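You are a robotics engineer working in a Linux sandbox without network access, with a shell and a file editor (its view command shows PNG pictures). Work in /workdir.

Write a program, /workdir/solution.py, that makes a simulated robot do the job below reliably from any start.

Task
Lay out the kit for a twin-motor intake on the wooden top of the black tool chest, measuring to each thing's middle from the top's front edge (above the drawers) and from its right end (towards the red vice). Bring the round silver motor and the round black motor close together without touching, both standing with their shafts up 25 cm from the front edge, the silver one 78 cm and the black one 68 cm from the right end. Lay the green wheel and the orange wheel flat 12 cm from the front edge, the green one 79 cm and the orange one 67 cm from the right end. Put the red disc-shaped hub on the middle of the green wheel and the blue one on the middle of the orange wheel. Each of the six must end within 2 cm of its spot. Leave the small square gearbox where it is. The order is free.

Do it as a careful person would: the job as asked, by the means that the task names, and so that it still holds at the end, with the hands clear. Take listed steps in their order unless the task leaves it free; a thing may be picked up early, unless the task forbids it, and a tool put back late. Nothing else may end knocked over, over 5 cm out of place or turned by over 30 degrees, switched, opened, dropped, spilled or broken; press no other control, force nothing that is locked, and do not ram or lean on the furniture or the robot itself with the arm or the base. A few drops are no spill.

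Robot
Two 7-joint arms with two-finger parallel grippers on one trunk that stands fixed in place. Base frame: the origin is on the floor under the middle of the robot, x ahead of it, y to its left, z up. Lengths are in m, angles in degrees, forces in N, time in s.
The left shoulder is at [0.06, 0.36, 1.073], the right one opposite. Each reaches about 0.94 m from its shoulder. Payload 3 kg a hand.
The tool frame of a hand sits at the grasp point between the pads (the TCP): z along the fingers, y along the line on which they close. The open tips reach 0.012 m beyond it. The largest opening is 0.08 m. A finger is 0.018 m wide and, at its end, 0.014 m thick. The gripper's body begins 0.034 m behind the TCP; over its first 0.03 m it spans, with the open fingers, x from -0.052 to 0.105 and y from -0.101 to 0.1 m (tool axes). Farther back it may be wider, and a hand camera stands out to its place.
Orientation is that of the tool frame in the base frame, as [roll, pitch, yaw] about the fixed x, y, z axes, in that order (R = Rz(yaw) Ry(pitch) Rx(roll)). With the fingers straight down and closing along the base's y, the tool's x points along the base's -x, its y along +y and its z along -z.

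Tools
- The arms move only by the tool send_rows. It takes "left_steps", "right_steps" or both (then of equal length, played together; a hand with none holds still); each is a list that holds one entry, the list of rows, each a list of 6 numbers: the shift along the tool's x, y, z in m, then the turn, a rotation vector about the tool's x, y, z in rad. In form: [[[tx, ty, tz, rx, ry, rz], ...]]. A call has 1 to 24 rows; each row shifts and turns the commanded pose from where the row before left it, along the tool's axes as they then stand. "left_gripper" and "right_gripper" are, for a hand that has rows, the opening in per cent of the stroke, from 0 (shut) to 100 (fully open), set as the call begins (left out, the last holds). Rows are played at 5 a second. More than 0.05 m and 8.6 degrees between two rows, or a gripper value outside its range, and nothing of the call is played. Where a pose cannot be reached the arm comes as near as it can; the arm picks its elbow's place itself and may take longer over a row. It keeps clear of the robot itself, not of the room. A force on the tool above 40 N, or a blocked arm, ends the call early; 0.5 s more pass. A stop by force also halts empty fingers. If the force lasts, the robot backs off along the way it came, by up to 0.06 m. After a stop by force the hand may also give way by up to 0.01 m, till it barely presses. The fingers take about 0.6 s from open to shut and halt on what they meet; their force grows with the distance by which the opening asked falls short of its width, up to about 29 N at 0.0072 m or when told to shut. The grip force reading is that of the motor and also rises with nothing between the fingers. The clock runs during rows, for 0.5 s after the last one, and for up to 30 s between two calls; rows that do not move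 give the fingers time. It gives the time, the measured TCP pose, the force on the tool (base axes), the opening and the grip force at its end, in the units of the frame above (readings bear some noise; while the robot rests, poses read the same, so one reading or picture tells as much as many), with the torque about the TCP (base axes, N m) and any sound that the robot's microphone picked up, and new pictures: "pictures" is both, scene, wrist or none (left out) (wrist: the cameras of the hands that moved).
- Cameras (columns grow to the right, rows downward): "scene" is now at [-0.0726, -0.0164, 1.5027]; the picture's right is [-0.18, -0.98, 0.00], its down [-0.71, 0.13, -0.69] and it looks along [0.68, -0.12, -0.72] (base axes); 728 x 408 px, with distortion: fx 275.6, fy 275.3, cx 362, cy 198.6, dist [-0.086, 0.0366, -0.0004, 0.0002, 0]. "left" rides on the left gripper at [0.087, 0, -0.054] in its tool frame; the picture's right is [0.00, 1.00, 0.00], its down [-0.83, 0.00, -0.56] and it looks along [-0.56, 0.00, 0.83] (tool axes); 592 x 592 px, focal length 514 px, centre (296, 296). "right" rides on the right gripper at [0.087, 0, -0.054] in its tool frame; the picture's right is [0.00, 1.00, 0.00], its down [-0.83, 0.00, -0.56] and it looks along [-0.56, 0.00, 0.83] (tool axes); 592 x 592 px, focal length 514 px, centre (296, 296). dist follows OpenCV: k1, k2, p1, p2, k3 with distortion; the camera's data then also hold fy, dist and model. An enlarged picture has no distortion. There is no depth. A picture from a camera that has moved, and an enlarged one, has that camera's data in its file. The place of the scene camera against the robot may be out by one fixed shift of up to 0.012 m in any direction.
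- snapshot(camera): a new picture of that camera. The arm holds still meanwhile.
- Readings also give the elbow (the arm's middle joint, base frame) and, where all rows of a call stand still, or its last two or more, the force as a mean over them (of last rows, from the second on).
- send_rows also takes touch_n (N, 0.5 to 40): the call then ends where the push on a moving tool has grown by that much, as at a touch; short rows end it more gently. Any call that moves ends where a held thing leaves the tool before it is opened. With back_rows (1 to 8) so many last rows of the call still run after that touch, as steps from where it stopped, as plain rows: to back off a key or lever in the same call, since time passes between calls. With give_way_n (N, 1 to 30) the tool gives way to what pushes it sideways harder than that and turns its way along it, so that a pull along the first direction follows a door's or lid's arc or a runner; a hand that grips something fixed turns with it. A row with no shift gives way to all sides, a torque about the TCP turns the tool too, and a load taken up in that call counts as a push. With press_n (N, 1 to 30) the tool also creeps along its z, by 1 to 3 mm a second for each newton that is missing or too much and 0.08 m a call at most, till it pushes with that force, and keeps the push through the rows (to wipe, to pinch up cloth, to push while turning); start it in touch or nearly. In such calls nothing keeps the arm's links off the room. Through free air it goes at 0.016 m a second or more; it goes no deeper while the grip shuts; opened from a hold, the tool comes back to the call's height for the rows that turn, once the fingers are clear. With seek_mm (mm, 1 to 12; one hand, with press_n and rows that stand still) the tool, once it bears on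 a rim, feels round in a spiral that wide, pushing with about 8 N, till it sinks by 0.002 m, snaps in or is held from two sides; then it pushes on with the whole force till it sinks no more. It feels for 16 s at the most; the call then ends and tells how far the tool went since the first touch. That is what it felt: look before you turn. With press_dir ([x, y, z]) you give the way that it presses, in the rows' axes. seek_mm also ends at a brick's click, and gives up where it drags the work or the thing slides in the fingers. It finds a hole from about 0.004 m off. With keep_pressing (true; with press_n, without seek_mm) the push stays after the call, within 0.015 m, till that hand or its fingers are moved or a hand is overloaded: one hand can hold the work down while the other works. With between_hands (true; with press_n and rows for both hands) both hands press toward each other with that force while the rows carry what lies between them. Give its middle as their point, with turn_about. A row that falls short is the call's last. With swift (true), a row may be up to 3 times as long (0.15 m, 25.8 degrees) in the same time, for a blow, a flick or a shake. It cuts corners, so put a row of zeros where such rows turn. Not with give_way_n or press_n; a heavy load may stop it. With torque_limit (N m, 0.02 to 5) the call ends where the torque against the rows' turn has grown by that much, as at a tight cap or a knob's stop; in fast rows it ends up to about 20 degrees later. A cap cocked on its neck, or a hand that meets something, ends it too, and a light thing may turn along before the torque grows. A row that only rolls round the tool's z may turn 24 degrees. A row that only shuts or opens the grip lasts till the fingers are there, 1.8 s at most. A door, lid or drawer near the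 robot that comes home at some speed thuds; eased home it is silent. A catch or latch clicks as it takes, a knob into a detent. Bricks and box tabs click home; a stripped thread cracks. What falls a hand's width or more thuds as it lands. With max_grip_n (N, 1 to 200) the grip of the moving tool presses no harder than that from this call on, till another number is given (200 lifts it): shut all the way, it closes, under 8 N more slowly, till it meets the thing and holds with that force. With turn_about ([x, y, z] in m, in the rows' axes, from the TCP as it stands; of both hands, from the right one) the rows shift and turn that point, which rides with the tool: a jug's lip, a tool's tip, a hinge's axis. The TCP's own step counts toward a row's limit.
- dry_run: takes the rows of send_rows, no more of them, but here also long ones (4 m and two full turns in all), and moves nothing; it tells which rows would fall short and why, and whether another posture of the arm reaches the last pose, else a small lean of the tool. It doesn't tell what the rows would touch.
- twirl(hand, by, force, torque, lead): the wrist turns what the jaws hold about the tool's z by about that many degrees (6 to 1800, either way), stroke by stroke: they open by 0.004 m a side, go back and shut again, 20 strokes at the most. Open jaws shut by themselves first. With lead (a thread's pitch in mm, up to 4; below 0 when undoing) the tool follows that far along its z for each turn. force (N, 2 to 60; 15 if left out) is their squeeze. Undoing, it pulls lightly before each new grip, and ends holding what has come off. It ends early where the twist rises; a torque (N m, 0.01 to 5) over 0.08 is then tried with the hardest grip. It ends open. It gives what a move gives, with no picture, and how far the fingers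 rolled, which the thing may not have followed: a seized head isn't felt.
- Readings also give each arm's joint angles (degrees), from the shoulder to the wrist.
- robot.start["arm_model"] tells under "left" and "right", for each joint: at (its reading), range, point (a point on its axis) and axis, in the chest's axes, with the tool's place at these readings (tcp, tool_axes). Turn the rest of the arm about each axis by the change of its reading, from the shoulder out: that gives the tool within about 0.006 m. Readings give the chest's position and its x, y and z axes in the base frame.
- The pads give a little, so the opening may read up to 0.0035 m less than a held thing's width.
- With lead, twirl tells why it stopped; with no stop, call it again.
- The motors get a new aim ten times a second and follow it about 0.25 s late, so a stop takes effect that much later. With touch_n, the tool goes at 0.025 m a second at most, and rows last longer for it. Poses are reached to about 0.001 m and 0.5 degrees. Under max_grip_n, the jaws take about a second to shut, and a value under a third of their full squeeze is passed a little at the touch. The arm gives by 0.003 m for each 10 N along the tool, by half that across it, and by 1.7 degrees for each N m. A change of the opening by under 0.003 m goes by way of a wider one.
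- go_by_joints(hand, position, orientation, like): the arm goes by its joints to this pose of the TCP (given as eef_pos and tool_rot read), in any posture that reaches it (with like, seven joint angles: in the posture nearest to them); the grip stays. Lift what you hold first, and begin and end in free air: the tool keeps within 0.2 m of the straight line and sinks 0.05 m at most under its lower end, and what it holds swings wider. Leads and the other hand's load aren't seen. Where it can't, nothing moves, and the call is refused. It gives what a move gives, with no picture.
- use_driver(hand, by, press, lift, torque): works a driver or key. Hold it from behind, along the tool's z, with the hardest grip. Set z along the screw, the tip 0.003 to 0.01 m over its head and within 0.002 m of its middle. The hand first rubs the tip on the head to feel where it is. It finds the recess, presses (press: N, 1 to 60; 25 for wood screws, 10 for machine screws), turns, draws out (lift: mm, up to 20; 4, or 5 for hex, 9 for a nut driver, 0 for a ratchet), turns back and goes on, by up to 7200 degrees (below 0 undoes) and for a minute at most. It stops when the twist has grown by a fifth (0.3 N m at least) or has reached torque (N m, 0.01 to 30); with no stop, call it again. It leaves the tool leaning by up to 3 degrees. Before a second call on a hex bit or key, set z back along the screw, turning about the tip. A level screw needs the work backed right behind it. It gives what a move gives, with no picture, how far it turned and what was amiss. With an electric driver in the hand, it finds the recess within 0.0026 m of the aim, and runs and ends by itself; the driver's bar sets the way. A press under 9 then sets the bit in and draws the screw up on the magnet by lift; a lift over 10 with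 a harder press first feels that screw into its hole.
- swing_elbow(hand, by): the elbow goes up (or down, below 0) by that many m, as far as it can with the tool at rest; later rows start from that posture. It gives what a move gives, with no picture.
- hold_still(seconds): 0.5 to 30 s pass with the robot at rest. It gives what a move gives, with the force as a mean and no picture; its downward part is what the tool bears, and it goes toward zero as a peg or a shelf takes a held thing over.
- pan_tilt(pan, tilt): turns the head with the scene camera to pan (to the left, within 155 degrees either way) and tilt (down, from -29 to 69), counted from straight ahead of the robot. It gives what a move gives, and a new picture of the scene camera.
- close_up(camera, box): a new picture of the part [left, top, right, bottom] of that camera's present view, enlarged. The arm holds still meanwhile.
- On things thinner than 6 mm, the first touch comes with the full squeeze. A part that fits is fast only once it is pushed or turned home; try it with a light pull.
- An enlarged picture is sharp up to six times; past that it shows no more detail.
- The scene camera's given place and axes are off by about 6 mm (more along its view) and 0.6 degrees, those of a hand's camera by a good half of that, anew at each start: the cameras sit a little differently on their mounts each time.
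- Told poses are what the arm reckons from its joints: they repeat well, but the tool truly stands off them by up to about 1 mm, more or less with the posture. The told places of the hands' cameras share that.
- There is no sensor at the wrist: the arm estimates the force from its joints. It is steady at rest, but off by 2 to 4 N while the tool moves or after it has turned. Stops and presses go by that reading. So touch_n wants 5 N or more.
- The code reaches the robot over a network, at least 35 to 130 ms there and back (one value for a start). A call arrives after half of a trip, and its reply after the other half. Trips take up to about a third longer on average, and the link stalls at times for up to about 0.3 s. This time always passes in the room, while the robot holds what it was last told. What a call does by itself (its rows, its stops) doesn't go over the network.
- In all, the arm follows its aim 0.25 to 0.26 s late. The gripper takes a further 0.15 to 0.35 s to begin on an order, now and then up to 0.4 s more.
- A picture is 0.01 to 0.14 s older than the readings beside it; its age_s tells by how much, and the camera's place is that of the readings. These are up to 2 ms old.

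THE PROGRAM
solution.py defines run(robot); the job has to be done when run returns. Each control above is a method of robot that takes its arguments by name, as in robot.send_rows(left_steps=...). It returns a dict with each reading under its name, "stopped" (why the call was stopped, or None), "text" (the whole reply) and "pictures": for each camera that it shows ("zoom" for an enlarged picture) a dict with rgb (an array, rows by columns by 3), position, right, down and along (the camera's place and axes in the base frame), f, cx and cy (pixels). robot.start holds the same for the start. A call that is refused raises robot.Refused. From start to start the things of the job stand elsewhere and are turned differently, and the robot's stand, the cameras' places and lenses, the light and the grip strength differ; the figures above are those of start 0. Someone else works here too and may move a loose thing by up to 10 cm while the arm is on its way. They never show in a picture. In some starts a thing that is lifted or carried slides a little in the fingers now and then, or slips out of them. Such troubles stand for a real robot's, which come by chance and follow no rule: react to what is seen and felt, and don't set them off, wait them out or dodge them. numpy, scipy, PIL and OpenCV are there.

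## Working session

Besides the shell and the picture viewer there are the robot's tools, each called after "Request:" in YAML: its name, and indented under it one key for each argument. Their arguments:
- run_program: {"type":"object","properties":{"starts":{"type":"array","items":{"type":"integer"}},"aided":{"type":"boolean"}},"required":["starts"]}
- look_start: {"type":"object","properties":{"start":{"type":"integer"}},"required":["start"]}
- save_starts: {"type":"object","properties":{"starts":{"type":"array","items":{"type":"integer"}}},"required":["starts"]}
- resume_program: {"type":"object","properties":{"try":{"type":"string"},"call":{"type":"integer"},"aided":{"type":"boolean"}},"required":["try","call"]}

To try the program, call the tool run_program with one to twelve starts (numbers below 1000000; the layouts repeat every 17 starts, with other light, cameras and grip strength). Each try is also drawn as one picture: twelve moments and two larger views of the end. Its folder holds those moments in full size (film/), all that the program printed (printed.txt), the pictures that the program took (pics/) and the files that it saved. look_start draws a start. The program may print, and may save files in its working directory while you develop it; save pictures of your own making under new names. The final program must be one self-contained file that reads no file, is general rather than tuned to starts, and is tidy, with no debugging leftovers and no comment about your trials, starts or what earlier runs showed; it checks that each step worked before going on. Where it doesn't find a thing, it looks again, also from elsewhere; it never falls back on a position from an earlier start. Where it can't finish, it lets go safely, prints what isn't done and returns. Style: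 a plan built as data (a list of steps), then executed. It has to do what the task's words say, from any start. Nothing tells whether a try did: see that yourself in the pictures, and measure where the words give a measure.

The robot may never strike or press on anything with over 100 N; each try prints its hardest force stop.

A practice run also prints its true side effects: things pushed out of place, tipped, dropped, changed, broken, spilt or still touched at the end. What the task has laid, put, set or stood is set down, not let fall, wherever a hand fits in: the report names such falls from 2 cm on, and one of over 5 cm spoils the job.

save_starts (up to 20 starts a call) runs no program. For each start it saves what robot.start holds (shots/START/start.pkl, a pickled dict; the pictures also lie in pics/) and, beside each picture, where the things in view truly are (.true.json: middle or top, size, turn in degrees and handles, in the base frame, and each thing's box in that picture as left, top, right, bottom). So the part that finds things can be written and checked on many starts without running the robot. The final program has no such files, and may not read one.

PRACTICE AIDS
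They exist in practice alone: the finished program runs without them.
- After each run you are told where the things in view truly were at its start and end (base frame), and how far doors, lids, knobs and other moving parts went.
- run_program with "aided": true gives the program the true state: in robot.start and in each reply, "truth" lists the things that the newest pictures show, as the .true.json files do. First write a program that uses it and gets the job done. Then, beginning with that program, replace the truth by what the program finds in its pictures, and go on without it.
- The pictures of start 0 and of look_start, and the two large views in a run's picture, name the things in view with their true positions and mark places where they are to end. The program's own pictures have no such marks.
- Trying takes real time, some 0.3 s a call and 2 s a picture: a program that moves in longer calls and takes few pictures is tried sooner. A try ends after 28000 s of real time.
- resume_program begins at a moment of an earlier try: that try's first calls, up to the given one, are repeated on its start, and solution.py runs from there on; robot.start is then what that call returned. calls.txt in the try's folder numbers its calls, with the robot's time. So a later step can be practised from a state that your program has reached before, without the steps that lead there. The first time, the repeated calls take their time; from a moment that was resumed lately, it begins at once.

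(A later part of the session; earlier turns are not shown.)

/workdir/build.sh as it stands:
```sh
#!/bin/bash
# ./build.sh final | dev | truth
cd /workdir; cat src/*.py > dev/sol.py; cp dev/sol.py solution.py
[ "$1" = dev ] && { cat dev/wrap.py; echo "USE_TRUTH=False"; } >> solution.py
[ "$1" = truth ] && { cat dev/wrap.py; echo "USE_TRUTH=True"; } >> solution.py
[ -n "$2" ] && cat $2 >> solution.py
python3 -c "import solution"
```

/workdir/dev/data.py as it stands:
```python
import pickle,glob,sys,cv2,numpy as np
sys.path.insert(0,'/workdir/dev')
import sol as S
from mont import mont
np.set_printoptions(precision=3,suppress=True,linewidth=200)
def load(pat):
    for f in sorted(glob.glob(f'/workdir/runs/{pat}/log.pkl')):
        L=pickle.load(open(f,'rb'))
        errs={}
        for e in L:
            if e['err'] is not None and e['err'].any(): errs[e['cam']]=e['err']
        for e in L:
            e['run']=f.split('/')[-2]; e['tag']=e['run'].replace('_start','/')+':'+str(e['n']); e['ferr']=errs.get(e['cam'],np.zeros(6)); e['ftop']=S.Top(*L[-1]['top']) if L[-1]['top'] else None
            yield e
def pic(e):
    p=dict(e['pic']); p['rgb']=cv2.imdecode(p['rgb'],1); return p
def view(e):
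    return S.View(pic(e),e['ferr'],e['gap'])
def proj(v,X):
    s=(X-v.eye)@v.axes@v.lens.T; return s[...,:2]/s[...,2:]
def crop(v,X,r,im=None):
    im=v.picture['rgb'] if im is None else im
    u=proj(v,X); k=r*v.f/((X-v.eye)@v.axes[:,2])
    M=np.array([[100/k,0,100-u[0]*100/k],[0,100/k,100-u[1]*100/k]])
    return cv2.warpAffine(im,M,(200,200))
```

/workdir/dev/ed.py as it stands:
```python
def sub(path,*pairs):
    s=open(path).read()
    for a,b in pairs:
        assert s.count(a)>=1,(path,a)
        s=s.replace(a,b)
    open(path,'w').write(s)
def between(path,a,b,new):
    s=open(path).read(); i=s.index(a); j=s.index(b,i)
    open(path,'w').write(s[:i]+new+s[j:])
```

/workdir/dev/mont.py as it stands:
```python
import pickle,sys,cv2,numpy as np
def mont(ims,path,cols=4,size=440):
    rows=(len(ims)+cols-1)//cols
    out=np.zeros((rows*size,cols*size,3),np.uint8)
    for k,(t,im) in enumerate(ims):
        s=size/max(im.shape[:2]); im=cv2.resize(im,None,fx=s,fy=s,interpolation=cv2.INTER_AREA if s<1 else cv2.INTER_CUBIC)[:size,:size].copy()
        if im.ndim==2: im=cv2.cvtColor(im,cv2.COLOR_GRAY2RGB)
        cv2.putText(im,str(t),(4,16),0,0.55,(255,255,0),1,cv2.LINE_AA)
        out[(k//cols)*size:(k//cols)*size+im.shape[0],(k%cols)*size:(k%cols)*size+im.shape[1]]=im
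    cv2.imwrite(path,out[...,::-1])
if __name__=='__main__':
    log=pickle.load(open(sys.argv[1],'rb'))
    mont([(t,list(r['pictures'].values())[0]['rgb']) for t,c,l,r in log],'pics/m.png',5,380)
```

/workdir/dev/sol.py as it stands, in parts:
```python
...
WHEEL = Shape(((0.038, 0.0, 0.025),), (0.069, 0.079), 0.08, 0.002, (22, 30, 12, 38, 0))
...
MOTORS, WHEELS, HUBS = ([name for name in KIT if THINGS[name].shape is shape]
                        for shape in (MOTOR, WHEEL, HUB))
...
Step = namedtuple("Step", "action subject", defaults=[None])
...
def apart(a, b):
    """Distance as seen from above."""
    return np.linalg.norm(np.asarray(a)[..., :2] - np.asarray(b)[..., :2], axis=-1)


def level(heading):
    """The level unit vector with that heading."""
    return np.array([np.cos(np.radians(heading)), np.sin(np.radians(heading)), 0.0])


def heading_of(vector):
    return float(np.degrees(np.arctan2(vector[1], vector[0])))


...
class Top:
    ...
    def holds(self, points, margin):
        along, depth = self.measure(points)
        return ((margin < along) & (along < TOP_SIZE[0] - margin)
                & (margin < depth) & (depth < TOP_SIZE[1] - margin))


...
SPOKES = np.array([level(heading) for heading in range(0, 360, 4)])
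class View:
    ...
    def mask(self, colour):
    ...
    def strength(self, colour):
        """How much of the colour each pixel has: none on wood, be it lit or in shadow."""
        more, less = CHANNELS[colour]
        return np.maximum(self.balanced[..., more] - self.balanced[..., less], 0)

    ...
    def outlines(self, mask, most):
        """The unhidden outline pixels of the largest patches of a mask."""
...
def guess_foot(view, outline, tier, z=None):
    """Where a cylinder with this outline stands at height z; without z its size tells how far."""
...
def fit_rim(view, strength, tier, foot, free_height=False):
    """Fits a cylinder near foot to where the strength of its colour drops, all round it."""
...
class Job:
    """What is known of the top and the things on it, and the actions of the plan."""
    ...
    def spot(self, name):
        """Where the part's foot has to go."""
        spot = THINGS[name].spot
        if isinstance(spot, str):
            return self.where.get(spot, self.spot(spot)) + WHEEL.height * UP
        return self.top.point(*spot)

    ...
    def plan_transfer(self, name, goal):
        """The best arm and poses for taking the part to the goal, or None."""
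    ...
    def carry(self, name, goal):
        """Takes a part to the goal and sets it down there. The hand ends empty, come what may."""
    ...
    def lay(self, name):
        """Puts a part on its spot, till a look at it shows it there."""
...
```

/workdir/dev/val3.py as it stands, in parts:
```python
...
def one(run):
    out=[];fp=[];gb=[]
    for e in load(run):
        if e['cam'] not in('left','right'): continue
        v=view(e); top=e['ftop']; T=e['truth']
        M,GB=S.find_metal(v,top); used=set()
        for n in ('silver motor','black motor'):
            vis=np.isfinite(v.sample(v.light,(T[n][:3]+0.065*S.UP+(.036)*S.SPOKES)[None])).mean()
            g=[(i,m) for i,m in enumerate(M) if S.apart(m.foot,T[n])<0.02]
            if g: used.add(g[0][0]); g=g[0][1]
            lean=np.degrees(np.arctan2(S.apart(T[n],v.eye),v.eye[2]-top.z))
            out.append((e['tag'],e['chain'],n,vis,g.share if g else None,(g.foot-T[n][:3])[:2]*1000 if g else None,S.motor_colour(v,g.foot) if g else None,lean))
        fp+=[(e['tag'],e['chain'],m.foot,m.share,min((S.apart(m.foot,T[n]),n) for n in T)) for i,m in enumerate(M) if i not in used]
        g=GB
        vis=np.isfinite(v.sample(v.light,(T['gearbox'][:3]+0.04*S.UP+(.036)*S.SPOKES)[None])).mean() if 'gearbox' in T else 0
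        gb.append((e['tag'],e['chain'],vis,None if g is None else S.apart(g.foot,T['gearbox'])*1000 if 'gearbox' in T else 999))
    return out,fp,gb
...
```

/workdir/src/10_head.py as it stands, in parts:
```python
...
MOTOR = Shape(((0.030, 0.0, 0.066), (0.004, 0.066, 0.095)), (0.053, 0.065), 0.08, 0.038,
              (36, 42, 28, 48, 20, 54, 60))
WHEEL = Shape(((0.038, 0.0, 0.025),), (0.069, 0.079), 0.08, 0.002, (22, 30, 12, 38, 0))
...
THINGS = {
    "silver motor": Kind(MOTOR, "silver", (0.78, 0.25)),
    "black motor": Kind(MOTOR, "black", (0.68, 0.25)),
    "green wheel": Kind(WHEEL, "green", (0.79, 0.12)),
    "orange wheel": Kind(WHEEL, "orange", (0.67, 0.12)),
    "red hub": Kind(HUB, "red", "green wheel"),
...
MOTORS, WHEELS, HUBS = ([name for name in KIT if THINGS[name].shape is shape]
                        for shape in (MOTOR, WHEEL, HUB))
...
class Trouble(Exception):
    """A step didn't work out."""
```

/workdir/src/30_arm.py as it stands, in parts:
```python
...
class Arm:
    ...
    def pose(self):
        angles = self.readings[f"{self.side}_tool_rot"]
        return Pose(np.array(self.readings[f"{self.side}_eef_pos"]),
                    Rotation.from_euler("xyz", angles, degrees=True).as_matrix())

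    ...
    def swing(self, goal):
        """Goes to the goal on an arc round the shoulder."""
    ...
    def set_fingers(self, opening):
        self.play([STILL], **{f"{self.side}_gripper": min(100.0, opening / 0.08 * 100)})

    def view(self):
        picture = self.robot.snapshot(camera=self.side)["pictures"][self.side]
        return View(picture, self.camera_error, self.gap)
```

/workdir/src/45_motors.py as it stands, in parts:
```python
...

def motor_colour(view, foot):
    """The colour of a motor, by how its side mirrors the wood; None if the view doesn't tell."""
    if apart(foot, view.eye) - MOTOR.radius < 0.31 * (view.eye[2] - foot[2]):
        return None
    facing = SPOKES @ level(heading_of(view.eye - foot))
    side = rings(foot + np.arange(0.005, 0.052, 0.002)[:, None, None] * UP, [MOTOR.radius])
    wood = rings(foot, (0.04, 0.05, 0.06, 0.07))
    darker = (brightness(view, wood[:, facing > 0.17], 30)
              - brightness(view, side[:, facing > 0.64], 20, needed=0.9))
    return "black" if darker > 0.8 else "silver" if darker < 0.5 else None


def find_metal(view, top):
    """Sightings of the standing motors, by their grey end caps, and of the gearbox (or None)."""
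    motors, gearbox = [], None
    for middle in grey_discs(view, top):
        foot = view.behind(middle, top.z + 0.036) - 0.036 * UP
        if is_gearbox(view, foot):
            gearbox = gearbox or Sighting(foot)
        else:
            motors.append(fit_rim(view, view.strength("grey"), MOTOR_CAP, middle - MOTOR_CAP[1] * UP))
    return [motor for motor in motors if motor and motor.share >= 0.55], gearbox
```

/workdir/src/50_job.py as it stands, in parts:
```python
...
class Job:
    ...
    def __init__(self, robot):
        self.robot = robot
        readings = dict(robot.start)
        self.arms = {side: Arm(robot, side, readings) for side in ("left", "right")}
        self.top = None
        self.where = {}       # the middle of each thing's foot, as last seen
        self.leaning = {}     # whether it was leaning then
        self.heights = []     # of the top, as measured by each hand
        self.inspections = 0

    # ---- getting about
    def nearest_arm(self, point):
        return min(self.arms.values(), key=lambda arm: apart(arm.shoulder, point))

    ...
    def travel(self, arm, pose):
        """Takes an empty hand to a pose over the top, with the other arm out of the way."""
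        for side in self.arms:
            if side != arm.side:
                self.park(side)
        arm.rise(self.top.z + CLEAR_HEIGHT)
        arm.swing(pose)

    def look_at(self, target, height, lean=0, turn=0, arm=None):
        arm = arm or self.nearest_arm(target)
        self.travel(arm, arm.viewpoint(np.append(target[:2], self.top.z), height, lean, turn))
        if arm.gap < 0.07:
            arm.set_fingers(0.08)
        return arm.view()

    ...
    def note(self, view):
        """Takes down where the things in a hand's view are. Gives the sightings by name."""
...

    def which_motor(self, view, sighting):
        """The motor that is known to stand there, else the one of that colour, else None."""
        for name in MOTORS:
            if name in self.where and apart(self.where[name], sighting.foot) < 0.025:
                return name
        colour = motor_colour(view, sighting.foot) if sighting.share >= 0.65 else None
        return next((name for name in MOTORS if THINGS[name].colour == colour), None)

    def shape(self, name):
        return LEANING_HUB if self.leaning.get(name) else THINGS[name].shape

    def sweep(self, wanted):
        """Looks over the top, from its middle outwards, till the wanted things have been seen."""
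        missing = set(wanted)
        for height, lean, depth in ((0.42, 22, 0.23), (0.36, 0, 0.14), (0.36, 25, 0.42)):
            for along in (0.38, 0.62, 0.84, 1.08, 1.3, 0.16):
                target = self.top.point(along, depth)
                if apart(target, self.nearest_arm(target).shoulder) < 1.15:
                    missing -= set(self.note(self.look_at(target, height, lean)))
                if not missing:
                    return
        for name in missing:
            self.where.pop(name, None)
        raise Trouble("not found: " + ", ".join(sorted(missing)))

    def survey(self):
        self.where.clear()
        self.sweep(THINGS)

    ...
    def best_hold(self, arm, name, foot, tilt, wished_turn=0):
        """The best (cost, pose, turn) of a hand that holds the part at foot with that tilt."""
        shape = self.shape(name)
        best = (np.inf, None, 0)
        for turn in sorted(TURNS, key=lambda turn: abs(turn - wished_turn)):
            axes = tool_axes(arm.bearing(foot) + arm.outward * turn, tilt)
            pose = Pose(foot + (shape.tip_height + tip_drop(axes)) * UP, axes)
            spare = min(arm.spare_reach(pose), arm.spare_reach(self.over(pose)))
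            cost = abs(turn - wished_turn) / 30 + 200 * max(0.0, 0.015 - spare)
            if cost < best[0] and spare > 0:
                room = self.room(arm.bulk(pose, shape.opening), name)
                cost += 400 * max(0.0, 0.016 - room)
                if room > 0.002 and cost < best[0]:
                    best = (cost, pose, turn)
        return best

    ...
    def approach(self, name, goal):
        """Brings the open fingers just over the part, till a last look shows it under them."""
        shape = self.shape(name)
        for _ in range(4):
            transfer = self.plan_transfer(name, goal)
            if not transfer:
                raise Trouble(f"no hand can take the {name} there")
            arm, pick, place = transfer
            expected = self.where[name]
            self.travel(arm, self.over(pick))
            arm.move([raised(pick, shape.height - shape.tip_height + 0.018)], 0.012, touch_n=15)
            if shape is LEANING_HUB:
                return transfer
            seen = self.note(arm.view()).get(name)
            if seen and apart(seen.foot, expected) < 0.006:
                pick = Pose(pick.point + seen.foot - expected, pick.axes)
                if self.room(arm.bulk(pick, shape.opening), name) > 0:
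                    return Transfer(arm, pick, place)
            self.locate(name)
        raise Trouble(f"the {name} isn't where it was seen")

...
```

```bash
cd /workdir && cat runs/01*/trace.txt | grep "feel_towards<grip" | python3 -c "
import sys,re,collections
C=collections.Counter()
for l in sys.stdin:
    a=[eval(x) for x in re.findall(r'\[[^]]*\]',l)[:2]]
    if 1.04<a[0][2]<1.065: C[(2*round(-a[1][1]/2),'stopped' in l,round(a[0][2],3))]+=1
print(sorted(C.items()))"
python3 - <<'EOF'
import sys; sys.path.insert(0,'dev')
from ed import *
J='src/50_job.py'; A='src/30_arm.py'; M='src/45_motors.py'
sub('src/10_head.py',("(36, 42, 28, 48, 20, 54, 60)","(36, 42, 48, 54, 60)"))
sub(M,("def motor_colour(view, foot):","def motor_colour(view, top, foot):"),
("    if apart(foot, view.eye) - MOTOR.radius < 0.31 * (view.eye[2] - foot[2]):\n        return None\n    facing = SPOKES @ level(heading_of(view.eye - foot))\n",
"""    towards = level(heading_of(view.eye - foot))
    too_steep = apart(foot, view.eye) - MOTOR.radius < 0.31 * (view.eye[2] - foot[2])
    if too_steep or not top.holds(foot + 0.07 * towards, 0.01):
        return None
    facing = SPOKES @ towards
"""),("motor.share >= 0.55","motor.share >= 0.45"))
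between(J,"    def which_motor(","    def shape(",'''    def which_motor(self, view, sighting):
        """The motor known to stand there, else the one of its colour, else the only one missing."""
        for name in MOTORS:
            if name in self.where and apart(self.where[name], sighting.foot) < 0.025:
                return name
        colour = motor_colour(view, self.top, sighting.foot)
        names = [name for name in MOTORS
                 if (THINGS[name].colour == colour if colour else name not in self.where)]
        return names[0] if len(names) == 1 and sighting.share >= 0.65 else None

''')
between(J,"    def sweep(","    def survey(",'''    def sweep(self, wanted):
        """Looks over the top, at several slants, till the wanted things have been seen."""
        for name in wanted:
            self.where.pop(name, None)
        for height, lean, depth in ((0.42, 22, 0.23), (0.36, 0, 0.14), (0.36, 25, 0.42)):
            for along in (0.38, 0.62, 0.84, 1.08, 1.3, 0.16):
                target = self.top.point(along, depth)
                if apart(target, self.nearest_arm(target).shoulder) < 1.15:
                    self.note(self.look_at(target, height, lean))
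                if all(name in self.where for name in wanted):
                    return
        raise Trouble("not found: " + ", ".join(name for name in wanted if name not in self.where))

''')
sub(J,("        self.where.clear()\n        self.sweep(THINGS)","        self.sweep(THINGS)"),
('''        arm.swing(pose)
''','''        arm.swing(pose)
        if arm.gap < 0.078:
            arm.set_fingers(0.08)
'''),('''        if arm.gap < 0.07:
            arm.set_fingers(0.08)
        return arm.view()''','''        return arm.view()'''),
('"""Takes an empty hand to a pose over the top, with the other arm out of the way."""','"""Takes an empty hand to a pose over the top and opens it; the other arm makes way."""'),
("        self.inspections = 0\n","        self.tried = []       # the holds tried so far, so that a new try differs from them\n        self.inspections = 0\n"),
('''                cost += 400 * max(0.0, 0.016 - room)
''','''                cost += 400 * max(0.0, 0.016 - room)
                cost += 2 * sum(apart(pose.point, point) < 0.01 and np.allclose(axes, tried, atol=0.3)
                                for point, tried in self.tried)
'''),
('''            expected = self.where[name]
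''','''            expected = self.where[name]
            self.tried.append(pick)
'''))
sub('dev/val3.py',("S.motor_colour(v,g.foot)","S.motor_colour(v,top,g.foot)"))
EOF
./build.sh dev; sed -n '/def approach/,/def free_place/p' src/50_job.py
```

```text
[((14, False, 1.04), 8), ((14, False, 1.041), 1), ((20, True, 1.055), 42), ((20, True, 1.056), 6), ((36, False, 1.047), 1), ((36, False, 1.048), 31), ((36, False, 1.049), 16), ((36, False, 1.05), 2), ((42, False, 1.049), 1), ((48, False, 1.047), 1), ((48, False, 1.048), 1), ((54, False, 1.047), 2), ((54, False, 1.048), 3), ((54, False, 1.049), 1), ((60, False, 1.048), 1), ((60, True, 1.048), 1)]
    def approach(self, name, goal):
        """Brings the open fingers just over the part, till a last look shows it under them."""
        shape = self.shape(name)
        for _ in range(4):
            transfer = self.plan_transfer(name, goal)
            if not transfer:
                raise Trouble(f"no hand can take the {name} there")
            arm, pick, place = transfer
            expected = self.where[name]
            self.tried.append(pick)
            self.travel(arm, self.over(pick))
            arm.move([raised(pick, shape.height - shape.tip_height + 0.018)], 0.012, touch_n=15)
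            if shape is LEANING_HUB:
                return transfer
            seen = self.note(arm.view()).get(name)
            if seen and apart(seen.foot, expected) < 0.006:
                pick = Pose(pick.point + seen.foot - expected, pick.axes)
                if self.room(arm.bulk(pick, shape.opening), name) > 0:
                    return Transfer(arm, pick, place)
            self.locate(name)
        raise Trouble(f"the {name} isn't where it was seen")

    def grip(self, name, arm, pick):
        shape = self.shape(name)
        if shape.opening < 0.08:
            arm.set_fingers(shape.opening)
        if shape is WHEEL:
            arm.move([raised(pick, shape.height + 0.003)], 0.004)
        short = arm.feel_towards(pick)
        if short > 0.005:
            raise Trouble(f"the fingers came down on something at the {name}")
        if arm.readings["stopped"]:
            arm.move([raised(arm.pose, 0.0012)], 0.004)
        arm.set_fingers(0)
        if not shape.gaps[0] < arm.gap < shape.gaps[1]:
            raise Trouble(f"the fingers didn't close on the {name}")

    def let_go(self, arm, opening=0.08):
        """Sets down what the hand may hold, opens it and takes it straight up."""
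        if 0.003 < arm.gap < 0.079 and arm.readings[f"{arm.side}_grasp_force"] > 3:
            pose = arm.pose
            arm.feel_towards(at_height(pose, self.top.z + tip_drop(pose.axes) - 0.002))
            arm.set_fingers(max(opening, arm.gap + 0.01))
        if arm.pose.point[2] < self.top.z + CLEAR_HEIGHT - 0.03:
            arm.move([raised(arm.pose, 0.03)], 0.006)
        arm.rise(self.top.z + CLEAR_HEIGHT)

    def carry(self, name, goal):
        """Takes a part to the goal and sets it down there. The hand ends empty, come what may."""
        shape = self.shape(name)
        arm, pick, place = self.approach(name, goal)
        try:
            self.grip(name, arm, pick)
            route = self.plan_route(name, arm, pick, place)
            for poses, pace in ((route[:1], 0.008), (route[1:], 0.016)):
                arm.move(poses, pace)
                if not shape.gaps[0] < arm.gap < shape.gaps[1]:
                    raise Trouble(f"the {name} slipped from the fingers")
        finally:
            self.where[name] = np.append(arm.pose.point[:2], self.top.z)
            self.let_go(arm, shape.opening)

    def free_place(self, name):
```

```bash
cd /workdir && cat > dev/x_shuttle.py <<'EOF'

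# stress: carry parts back and forth
_bp=build_plan
def build_plan():
    return _bp()[:-5]+[Step("shuttle",k+1) for k in range(16)]+_bp()[-5:-3]+[Step("shuttle",k+101) for k in range(6)]+_bp()[-3:]
def _sh(s,k):
    rng=np.random.default_rng(100+k+int(1e4*abs(s.robot.start['left_eef_pos'][0])))
    n=MOTORS[k>8] if k<100 else WHEELS[k>103]
    for _ in range(2000):
        p=s.spot(n)+rng.uniform(.15,.35)*level(s.top.facing+rng.uniform(70,110)*(1 if n in('silver motor','green wheel') else -1))
        gap=min(apart(p,q)-s.shape(o).radius-s.shape(n).radius for o,q in s.where.items() if o!=n)
        if gap>.03 and s.top.holds(p,.06) and s.plan_transfer(n,p): break
    else: return
    try: s.carry(n,p)
    except Trouble as t: print(k,n,str(t)[:80])
    s.lay(n)
Job.shuttle=_sh
_print=print
def print(*a): _print(' '.join(map(str,a))[:60] if 'Moving' in str(a[0]) else ' '.join(map(str,a)))
EOF
./build.sh dev dev/x_shuttle.py
```

```text
(no output)
```

Request:
run_program:
  starts: [13,43,6,34]
  aided: true

```text
start 13: the program ran to its end; ended at 1985 s after 1032 calls; force stops 0; side effects: none; picture: runs/013_start13/film.png
truly, at the start (base frame, m): motor middle [0.848, 0.17, 1.042], turned -16.0 degrees; tool chest top top [0.9, 0.07, 0.995], turned -90.0 degrees; motor middle [0.859, -0.15, 1.042], turned 0.0 degrees; intake wheel middle [0.721, 0.39, 1.007], turned -79.0 degrees; intake wheel middle [0.733, -0.127, 1.007], turned 48.0 degrees; wheel hub middle [0.684, 0.489, 1.004], turned 55.0 degrees; wheel hub middle [0.734, -0.345, 1.004], turned -19.0 degrees
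truly, at the end (base frame, m): motor middle [0.843, 0.111, 1.042], turned 99.0 degrees; tool chest top top [0.9, 0.07, 0.995], turned -90.0 degrees; motor middle [0.842, 0.012, 1.042], turned 37.0 degrees; intake wheel middle [0.711, 0.121, 1.007], turned -125.0 degrees; intake wheel middle [0.71, 0.001, 1.007], turned 56.0 degrees; wheel hub middle [0.714, 0.122, 1.029], turned 48.0 degrees; wheel hub middle [0.71, 0.001, 1.029], turned -43.0 degrees
truly, parts that move: drill bits drawer slides from 0 (shut) to 408 (open) mm: 0 at the start, 0 to 0 on the way, 0 at the end; screwdrivers drawer slides from 0 (shut) to 408 (open) mm: 0 at the start, 0 to 0 on the way, 0 at the end; wrenches drawer slides from 0 (shut) to 408 (open) mm: 0 at the start, 0 to 0 on the way, 0 at the end
  cal [-0.8 -4.7 -5.8] [ 0.57  0.27 -0.3 ] [0.7221 0.3904 0.996 ] misfit 0.23
  cal [ 1.2  1.6 -4.5] [ 0.23  0.54 -0.05] [ 0.7328 -0.1272  0.9943] misfit 0.23
  top [ 0.5916 -0.6686  0.9952] 0.06
1 silver motor no hand can take the silver motor there
11 black motor the right hand didn't get there (stopped in row 20 (right hand): the held thing 
Moving the green wheel: the green wheel isn't where it was s
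Moving the green wheel: the green wheel isn't where it was s
Moving the green wheel: the green wheel isn't where it was s
Moving the green wheel: the green wheel isn't where it was s
Moving the blue hub: the right hand didn't get there (stoppe
Done: the silver motor lies 5 mm from its spot
Done: the black motor lies 3 mm from its spot
Done: the green wheel lies 1 mm from its spot
Done: the orange wheel lies 2 mm from its spot
Done: the red hub lies 3 mm from its spot
Done: the blue hub lies 1 mm from its spot
  cpu 96 s, 195 pictures

start 43: the program ran to its end; ended at 1529 s after 808 calls; force stops 0; side effects: none; picture: runs/013_start43/film.png
truly, at the start (base frame, m): motor middle [0.846, 0.25, 1.042], turned 128.0 degrees; tool chest top top [0.9, 0.02, 0.995], turned -90.0 degrees; motor middle [0.853, -0.226, 1.042], turned 82.0 degrees; intake wheel middle [0.72, 0.173, 1.007], turned 59.0 degrees; intake wheel middle [0.69, -0.349, 1.007], turned -116.0 degrees; wheel hub middle [0.699, 0.415, 1.004], turned -139.0 degrees; wheel hub middle [0.686, -0.242, 1.004], turned -52.0 degrees
truly, at the end (base frame, m): motor middle [0.842, 0.059, 1.042], turned 12.0 degrees; tool chest top top [0.9, 0.02, 0.995], turned -90.0 degrees; motor middle [0.841, -0.04, 1.042], turned 128.0 degrees; intake wheel middle [0.713, 0.068, 1.007], turned 37.0 degrees; intake wheel middle [0.711, -0.049, 1.007], turned -85.0 degrees; wheel hub middle [0.715, 0.07, 1.029], turned -144.0 degrees; wheel hub middle [0.71, -0.049, 1.029], turned -66.0 degrees
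truly, parts that move: drill bits drawer slides from 0 (shut) to 408 (open) mm: 0 at the start, 0 to 0 on the way, 0 at the end; wrenches drawer slides from 0 (shut) to 408 (open) mm: 0 at the start, 0 to 0 on the way, 0 at the end; screwdrivers drawer slides from 0 (shut) to 408 (open) mm: 0 at the start, 0 to 0 on the way, 0 at the end
  cal [-2.3  1.1  0.3] [0.22 0.15 0.48] [0.7189 0.1747 0.9956] misfit 0.15
  cal [ 1.6  0.3 -5.7] [ 0.32 -0.15 -0.06] [ 0.6897 -0.3498  0.9952] misfit 0.18
  top [ 0.5895 -0.7196  0.9954] -0.16
Moving the silver motor: the silver motor slipped from the f
4 silver motor the silver motor slipped from the fingers
14 black motor the right hand didn't get there (stopped in row 9 (right hand): the held thing l
16 black motor the right hand didn't get there (stopped in row 16 (right hand): the held thing 
Done: the silver motor lies 2 mm from its spot
Done: the black motor lies 3 mm from its spot
Done: the green wheel lies 0 mm from its spot
Done: the orange wheel lies 3 mm from its spot
Done: the red hub lies 2 mm from its spot
Done: the blue hub lies 1 mm from its spot
  cpu 77 s, 137 pictures

start 6: the program ran to its end; ended at 1693 s after 873 calls; force stops 0; side effects: none; picture: runs/013_start6/film.png
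truly, at the start (base frame, m): motor middle [0.801, 0.338, 1.042], turned -90.0 degrees; tool chest top top [0.85, 0.07, 0.995], turned -90.0 degrees; motor middle [0.805, -0.18, 1.042], turned -96.0 degrees; intake wheel middle [0.66, 0.229, 1.007], turned -10.0 degrees; intake wheel middle [0.657, -0.182, 1.007], turned -75.0 degrees; wheel hub middle [0.658, 0.414, 1.004], turned 133.0 degrees; wheel hub middle [0.691, -0.354, 1.004], turned -168.0 degrees
truly, at the end (base frame, m): motor middle [0.787, 0.115, 1.042], turned -145.0 degrees; tool chest top top [0.85, 0.07, 0.995], turned -90.0 degrees; motor middle [0.792, 0.011, 1.042], turned 51.0 degrees; intake wheel middle [0.664, 0.122, 1.007], turned -19.0 degrees; intake wheel middle [0.663, 0.002, 1.007], turned -51.0 degrees; wheel hub middle [0.665, 0.123, 1.029], turned 147.0 degrees; wheel hub middle [0.661, 0.004, 1.029], turned 168.0 degrees
truly, parts that move: drill bits drawer slides from 0 (shut) to 408 (open) mm: 0 at the start, 0 to 0 on the way, 0 at the end; wrenches drawer slides from 0 (shut) to 408 (open) mm: 0 at the start, 0 to 0 on the way, 0 at the end; screwdrivers drawer slides from 0 (shut) to 408 (open) mm: 0 at the start, 0 to 0 on the way, 0 at the end
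  cal [ 5.5 -0.6 -2.2] [-0.02 -0.09  0.23] [0.6591 0.2301 0.9963] misfit 0.22
  cal [-0.3 -2.1  2.5] [ 0.22 -0.07  0.42] [ 0.6569 -0.1814  0.9955] misfit 0.16
  top [ 0.5419 -0.6683  0.9959] 0.03
Moving the silver motor: the left hand didn't get there (sto
14 black motor the black motor slipped from the fingers
Moving the red hub: the left hand didn't get there (stopped 
Moving the blue hub: the right hand didn't get there (stoppe
Done: the silver motor lies 6 mm from its spot
Done: the black motor lies 1 mm from its spot
Done: the green wheel lies 2 mm from its spot
Done: the orange wheel lies 2 mm from its spot
Done: the red hub lies 1 mm from its spot
Done: the blue hub lies 2 mm from its spot
  cpu 69 s, 141 pictures

start 34: the program ran to its end; ended at 1409 s after 738 calls; force stops 0; side effects: none; picture: runs/013_start34/film.png
truly, at the start (base frame, m): motor middle [0.85, 0.169, 1.042], turned 0.0 degrees; tool chest top top [0.85, 0.02, 0.995], turned -90.0 degrees; motor middle [0.836, -0.199, 1.042], turned -79.0 degrees; intake wheel middle [0.749, 0.156, 1.007], turned 132.0 degrees; intake wheel middle [0.752, -0.388, 1.007], turned 49.0 degrees; wheel hub middle [0.632, 0.254, 1.004], turned -84.0 degrees; wheel hub middle [0.595, -0.394, 1.004], turned 46.0 degrees
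truly, at the end (base frame, m): motor middle [0.801, 0.058, 1.042], turned 174.0 degrees; tool chest top top [0.85, 0.02, 0.995], turned -90.0 degrees; motor middle [0.791, -0.039, 1.042], turned -9.0 degrees; intake wheel middle [0.662, 0.071, 1.007], turned 123.0 degrees; intake wheel middle [0.667, -0.047, 1.007], turned 78.0 degrees; wheel hub middle [0.663, 0.072, 1.029], turned -100.0 degrees; wheel hub middle [0.669, -0.048, 1.029], turned 22.0 degrees
truly, parts that move: drill bits drawer slides from 0 (shut) to 408 (open) mm: 0 at the start, 0 to 0 on the way, 0 at the end; screwdrivers drawer slides from 0 (shut) to 408 (open) mm: 0 at the start, 0 to 0 on the way, 0 at the end; wrenches drawer slides from 0 (shut) to 408 (open) mm: 0 at the start, 0 to 0 on the way, 0 at the end
  cal [-0.7  1.  -4.1] [ 0.03 -0.21 -0.12] [0.7489 0.1571 0.9961] misfit 0.24
  cal [1.4 0.8 1.4] [0.29 0.1  0.16] [ 0.7527 -0.388   0.9957] misfit 0.14
  top [ 0.5424 -0.7193  0.9959] 0.02
Moving the silver motor: the left hand didn't get there (out
Moving the silver motor: the left hand didn't get there (out
Moving the silver motor: the left hand didn't get there (out
Moving the silver motor: the left hand didn't get there (out
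Moving the silver motor: the left hand didn't get there (out
Moving the silver motor: the left hand didn't get there (out
Moving the silver motor: the left hand didn't get there (out
8 silver motor the left hand didn't get there (out of reach)
13 black motor the right hand didn't get there (stopped in row 16 (right hand): the held thing 
Moving the black motor: the right hand didn't get there (out
Step 'shuttle' failed: the right hand didn't get there (out of reach)
15 black motor the right hand didn't get there (out of reach)
Step 'shuttle' failed: the right hand didn't get there (out of reach)
16 black motor the right hand didn't get there (out of reach)
Step 'shuttle' failed: the right hand didn't get there (out of reach)
Step 'lay' failed: the right hand didn't get there (out of reach)
Step 'lay' failed: the right hand didn't get there (out of reach)
101 green wheel the right hand didn't get there (out of reach)
Step 'shuttle' failed: the right hand didn't get there (out of reach)
102 green wheel the right hand didn't get there (out of reach)
Step 'shuttle' failed: the right hand didn't get there (out of reach)
Moving the blue hub: the right hand didn't get there (stoppe
Done: the silver motor lies 7 mm from its spot
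Done: the black motor lies 3 mm from its spot
Done: the green wheel lies 2 mm from its spot
Done: the orange wheel lies 6 mm from its spot
Done: the red hub lies 2 mm from its spot
Done: the blue hub lies 2 mm from its spot
  cpu 76 s, 124 pictures
```

```bash
cd /workdir; t(){ sed 's/ F\[[^]]*\]//' | cut -c1-330; }; grep -m2 -B14 "out of reach" runs/013_start34/trace.txt | grep -v "^  \|snapshot" | t; echo; grep -m1 -B9 " r t.*out of reach" runs/013_start34/trace.txt | grep -v "^  \|snapshot" | t; grep -c "out of reach" runs/01*/trace.txt | grep -v ":0"; grep -B3 "rise<travel<look_at<locate<approach" runs/013_start13/trace.txt | t | sed -n '9,24p'
```

```text
237 set_fingers<let_go<carry<_sh l t455.8 [0.8199, 0.3538, 1.0494] [179.8, -35.9, -0.5] g0.0798 0.1 q[-142, -32, 138, 98, 44, 24, -208]  
238 move<let_go<carry<_sh l t457.8 [0.8192, 0.3546, 1.0793] [179.8, -35.9, -0.5] g0.0798 0.0 q[-140, -30, 135, 97, 41, 27, -205]  
239 move<rise<let_go<carry<_sh l t459.4 [0.8198, 0.3538, 1.1359] [179.8, -35.9, -0.5] g0.0798 0.1 q[-137, -28, 130, 93, 36, 34, -201]  
240 move<swing<travel<look_at<locate<lay<_sh l t461.1 [0.7778, 0.3552, 1.2021] [179.8, -34.1, -0.5] g0.0798 0.1 q[-127, -18, 121, 97, 25, 40, -195]  
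242 move<swing<travel<approach<carry<lay<_sh l t463.2 [0.8207, 0.3554, 1.136] [-179.8, -36.2, -0.3] g0.0798 0.1 q[-137, -28, 130, 93, 36, 33, -201]  
243 move<approach<carry<lay<_sh l t464.8 [0.8198, 0.3552, 1.124] [179.9, -35.8, -0.1] g0.0798 0.1 q[-138, -29, 131, 94, 37, 32, -201]  
245 feel_towards<grip<carry<lay<_sh l t469.7 [0.82, 0.3559, 1.0491] [179.9, -35.8, -0.1] g0.0798 0.0 q[-141, -33, 137, 98, 44, 25, -208]  
246 set_fingers<grip<carry<lay<_sh l t471.4 [0.8202, 0.3551, 1.0492] [-180.0, -35.8, -0.5] g0.0588 36.2 q[-141, -33, 137, 98, 44, 25, -208]  
247 move<carry<lay<_sh l t473.3 [0.82, 0.3556, 1.0648] [-179.8, -36.0, -0.4] g0.0588 35.5 q[-140, -32, 135, 97, 42, 26, -206]  
248 move<carry<lay<_sh l t476.9 [0.8563, 0.1802, 1.0655] [-179.6, -36.0, -23.1] g0.0588 36.4 q[-154, -35, 163, 82, 28, 30, -208]  left hand out of reach, approached as far as the arm can: row 15 (row 15: joint 3, 7 at its end (1 is at the shoulder); short by 0.009 m and 2.0 degrees)
249 move<carry<lay<_sh l t477.9 [0.8552, 0.1675, 1.0662] [-179.7, -35.4, -24.5] g0.0588 36.1 q[-154, -36, 163, 80, 28, 31, -208]  left hand out of reach, approached as far as the arm can: row 2 (row 2: joint 3, 7 at its end (1 is at the shoulder); short by 0.01 m and 3.0 degrees)

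536 set_fingers<grip<carry<lay<_sh r t1008.6 [0.7478, -0.2536, 1.0484] [179.3, -60.3, -2.7] g0.0588 36.4 q[-32, 20, 40, 111, -121, 18, -64]  
537 move<carry<lay<_sh r t1010.1 [0.747, -0.2537, 1.064] [-179.7, -60.3, -3.5] g0.0588 36.3 q[-32, 19, 40, 111, -118, 16, -66]  
538 move<carry<lay<_sh r t1015.4 [0.7892, -0.0397, 1.062] [179.6, -60.2, 47.8] g0.0588 35.3 q[0, 56, 29, 45, -161, -32, -52]  
539 feel_towards<let_go<carry<lay<_sh r t1017.1 [0.7913, -0.0391, 1.049] [-179.7, -59.9, 47.7] g0.0588 36.2 q[1, 58, 29, 44, -160, -33, -53] stopped in row 6 (right hand): the force on the tool changed by as muc 
540 feel_towards<let_go<carry<lay<_sh r t1018.3 [0.7912, -0.0394, 1.049] [-179.8, -59.9, 47.7] g0.0588 36.0 q[1, 58, 29, 44, -160, -33, -53] stopped in row 3 (right hand): the force on the tool changed by as muc 
541 set_fingers<let_go<carry<lay<_sh r t1019.5 [0.7912, -0.0393, 1.0491] [-179.8, -59.9, 47.8] g0.0798 0.1 q[1, 58, 29, 44, -160, -33, -53]  
542 move<let_go<carry<lay<_sh r t1020.8 [0.7893, -0.0394, 1.0602] [-179.8, -59.9, 47.3] g0.0798 0.0 q[1, 56, 28, 45, -159, -33, -52]  right hand out of reach, approached as far as the arm can: row 3 (row 3: joint 5, 6 at its end (1 is at the shoulder); short by 0.007 m and 0.0 degrees)
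runs/013_start34/trace.txt:23
runs/013_start6/trace.txt:1
588 move<rise<travel<look_at<locate<approach<carry<lay l t1132.2 [0.7219, 0.3904, 1.1353] [179.7, -21.9, 14.8] g0.0801 0.0 q[-10, 7, 9, 106, -8, 44, -162]  
--
592 move<approach<carry<lay l t1140.6 [0.7215, 0.3898, 1.0532] [179.9, -22.0, 38.8] g0.0801 0.1 q[-10, 13, 10, 109, -23, 42, -126]  
593 view<approach<carry<lay snapshot
      saw 
594 move<rise<travel<look_at<locate<approach<carry<lay l t1142.9 [0.7215, 0.3899, 1.1347] [179.9, -22.0, 38.8] g0.0801 0.0 q[-10, 9, 11, 103, -19, 52, -130]  
--
598 move<approach<carry<lay l t1151.4 [0.7219, 0.3905, 1.0519] [-179.9, -11.9, -9.1] g0.0801 0.1 q[-11, 15, 8, 105, 0, 48, -192]  
599 view<approach<carry<lay snapshot
      saw 
600 move<rise<travel<look_at<locate<approach<carry<lay l t1153.7 [0.7212, 0.3904, 1.1351] [-179.9, -11.9, -9.1] g0.0801 0.1 q[-11, 11, 9, 97, 0, 59, -192]  
--
604 move<approach<carry<lay l t1163.1 [0.7219, 0.3911, 1.0525] [-179.8, -22.0, 62.5] g0.0801 0.0 q[-11, 16, 14, 102, -29, 55, -99]  
605 view<approach<carry<lay snapshot
      saw 
606 move<rise<travel<look_at<locate<approach<carry<lay l t1165.8 [0.7209, 0.3908, 1.1359] [-179.8, -22.0, 62.5] g0.0801 0.0 q[-11, 13, 15, 95, -26, 64, -104]  
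```

```bash
cd /workdir && python3 - <<'EOF'
import sys; sys.path.insert(0,'/workdir/dev')
from data import *
ims=[]
for e in load('013_start13'):
    if e['n'] in (587,590,593,599):
        v=view(e); ims+=[(e['tag'],v.picture['rgb']),('mask',v.mask('green')*255),('str',np.clip(v.strength('green')*200,0,255).astype(np.uint8))]
        print([ (len(o),S.guess_foot(v,o,S.WHEEL.tiers[0],.995)) for o in v.outlines(v.mask('green'),3)],e['truth']['green wheel'],S.fit_rim(v,v.strength('green'),S.WHEEL.tiers[0],e['truth']['green wheel'][:3]) and S.fit_rim(v,v.strength('green'),S.WHEEL.tiers[0],e['truth']['green wheel'][:3])[:2])
mont(ims,'/tmp/s.png',6,220)
EOF
grep -A1 "view<approach" runs/01[0-3]*/trace.txt | grep saw | python3 -c "
import sys,re,numpy as np,collections
D=collections.defaultdict(list)
for l in sys.stdin:
    for m in re.finditer(r'(\w+ \w+) \[[^]]*\] ([\d.]+)',l): D[m[1]].append(float(m[2]))
for k in D: print(k,len(D[k]),np.percentile(D[k],[0,5,25,50,100]))"
```

```text
[(755, array([0.721, 0.391, 0.995]))] [0.721 0.39  0.995 0.   ] (array([0.721, 0.39 , 0.995]), np.float64(0.4444444444444444))
[(396, array([0.722, 0.39 , 0.995]))] [0.721 0.39  0.995 0.   ] (array([0.722, 0.39 , 0.995]), np.float64(1.0))
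[(789, array([0.722, 0.391, 0.995]))] [0.721 0.39  0.995 0.   ] (array([0.721, 0.39 , 0.995]), np.float64(0.45555555555555555))
[(850, array([0.721, 0.391, 0.995]))] [0.721 0.39  0.995 0.   ] (array([0.721, 0.391, 0.995]), np.float64(0.45555555555555555))
silver motor 123 [0.48 0.56 0.73 1.   1.  ]
black motor 131 [0.52  0.575 0.96  1.    1.   ]
green wheel 125 [0.5   0.512 0.76  0.86  1.   ]
orange wheel 61 [0.6  0.62 0.74 0.89 1.  ]
red hub 71 [0.51  0.785 1.    1.    1.   ]
blue hub 79 [0.53 0.54 0.57 1.   1.  ]
saw gearbox 34 [1. 1. 1. 1. 1.]
```

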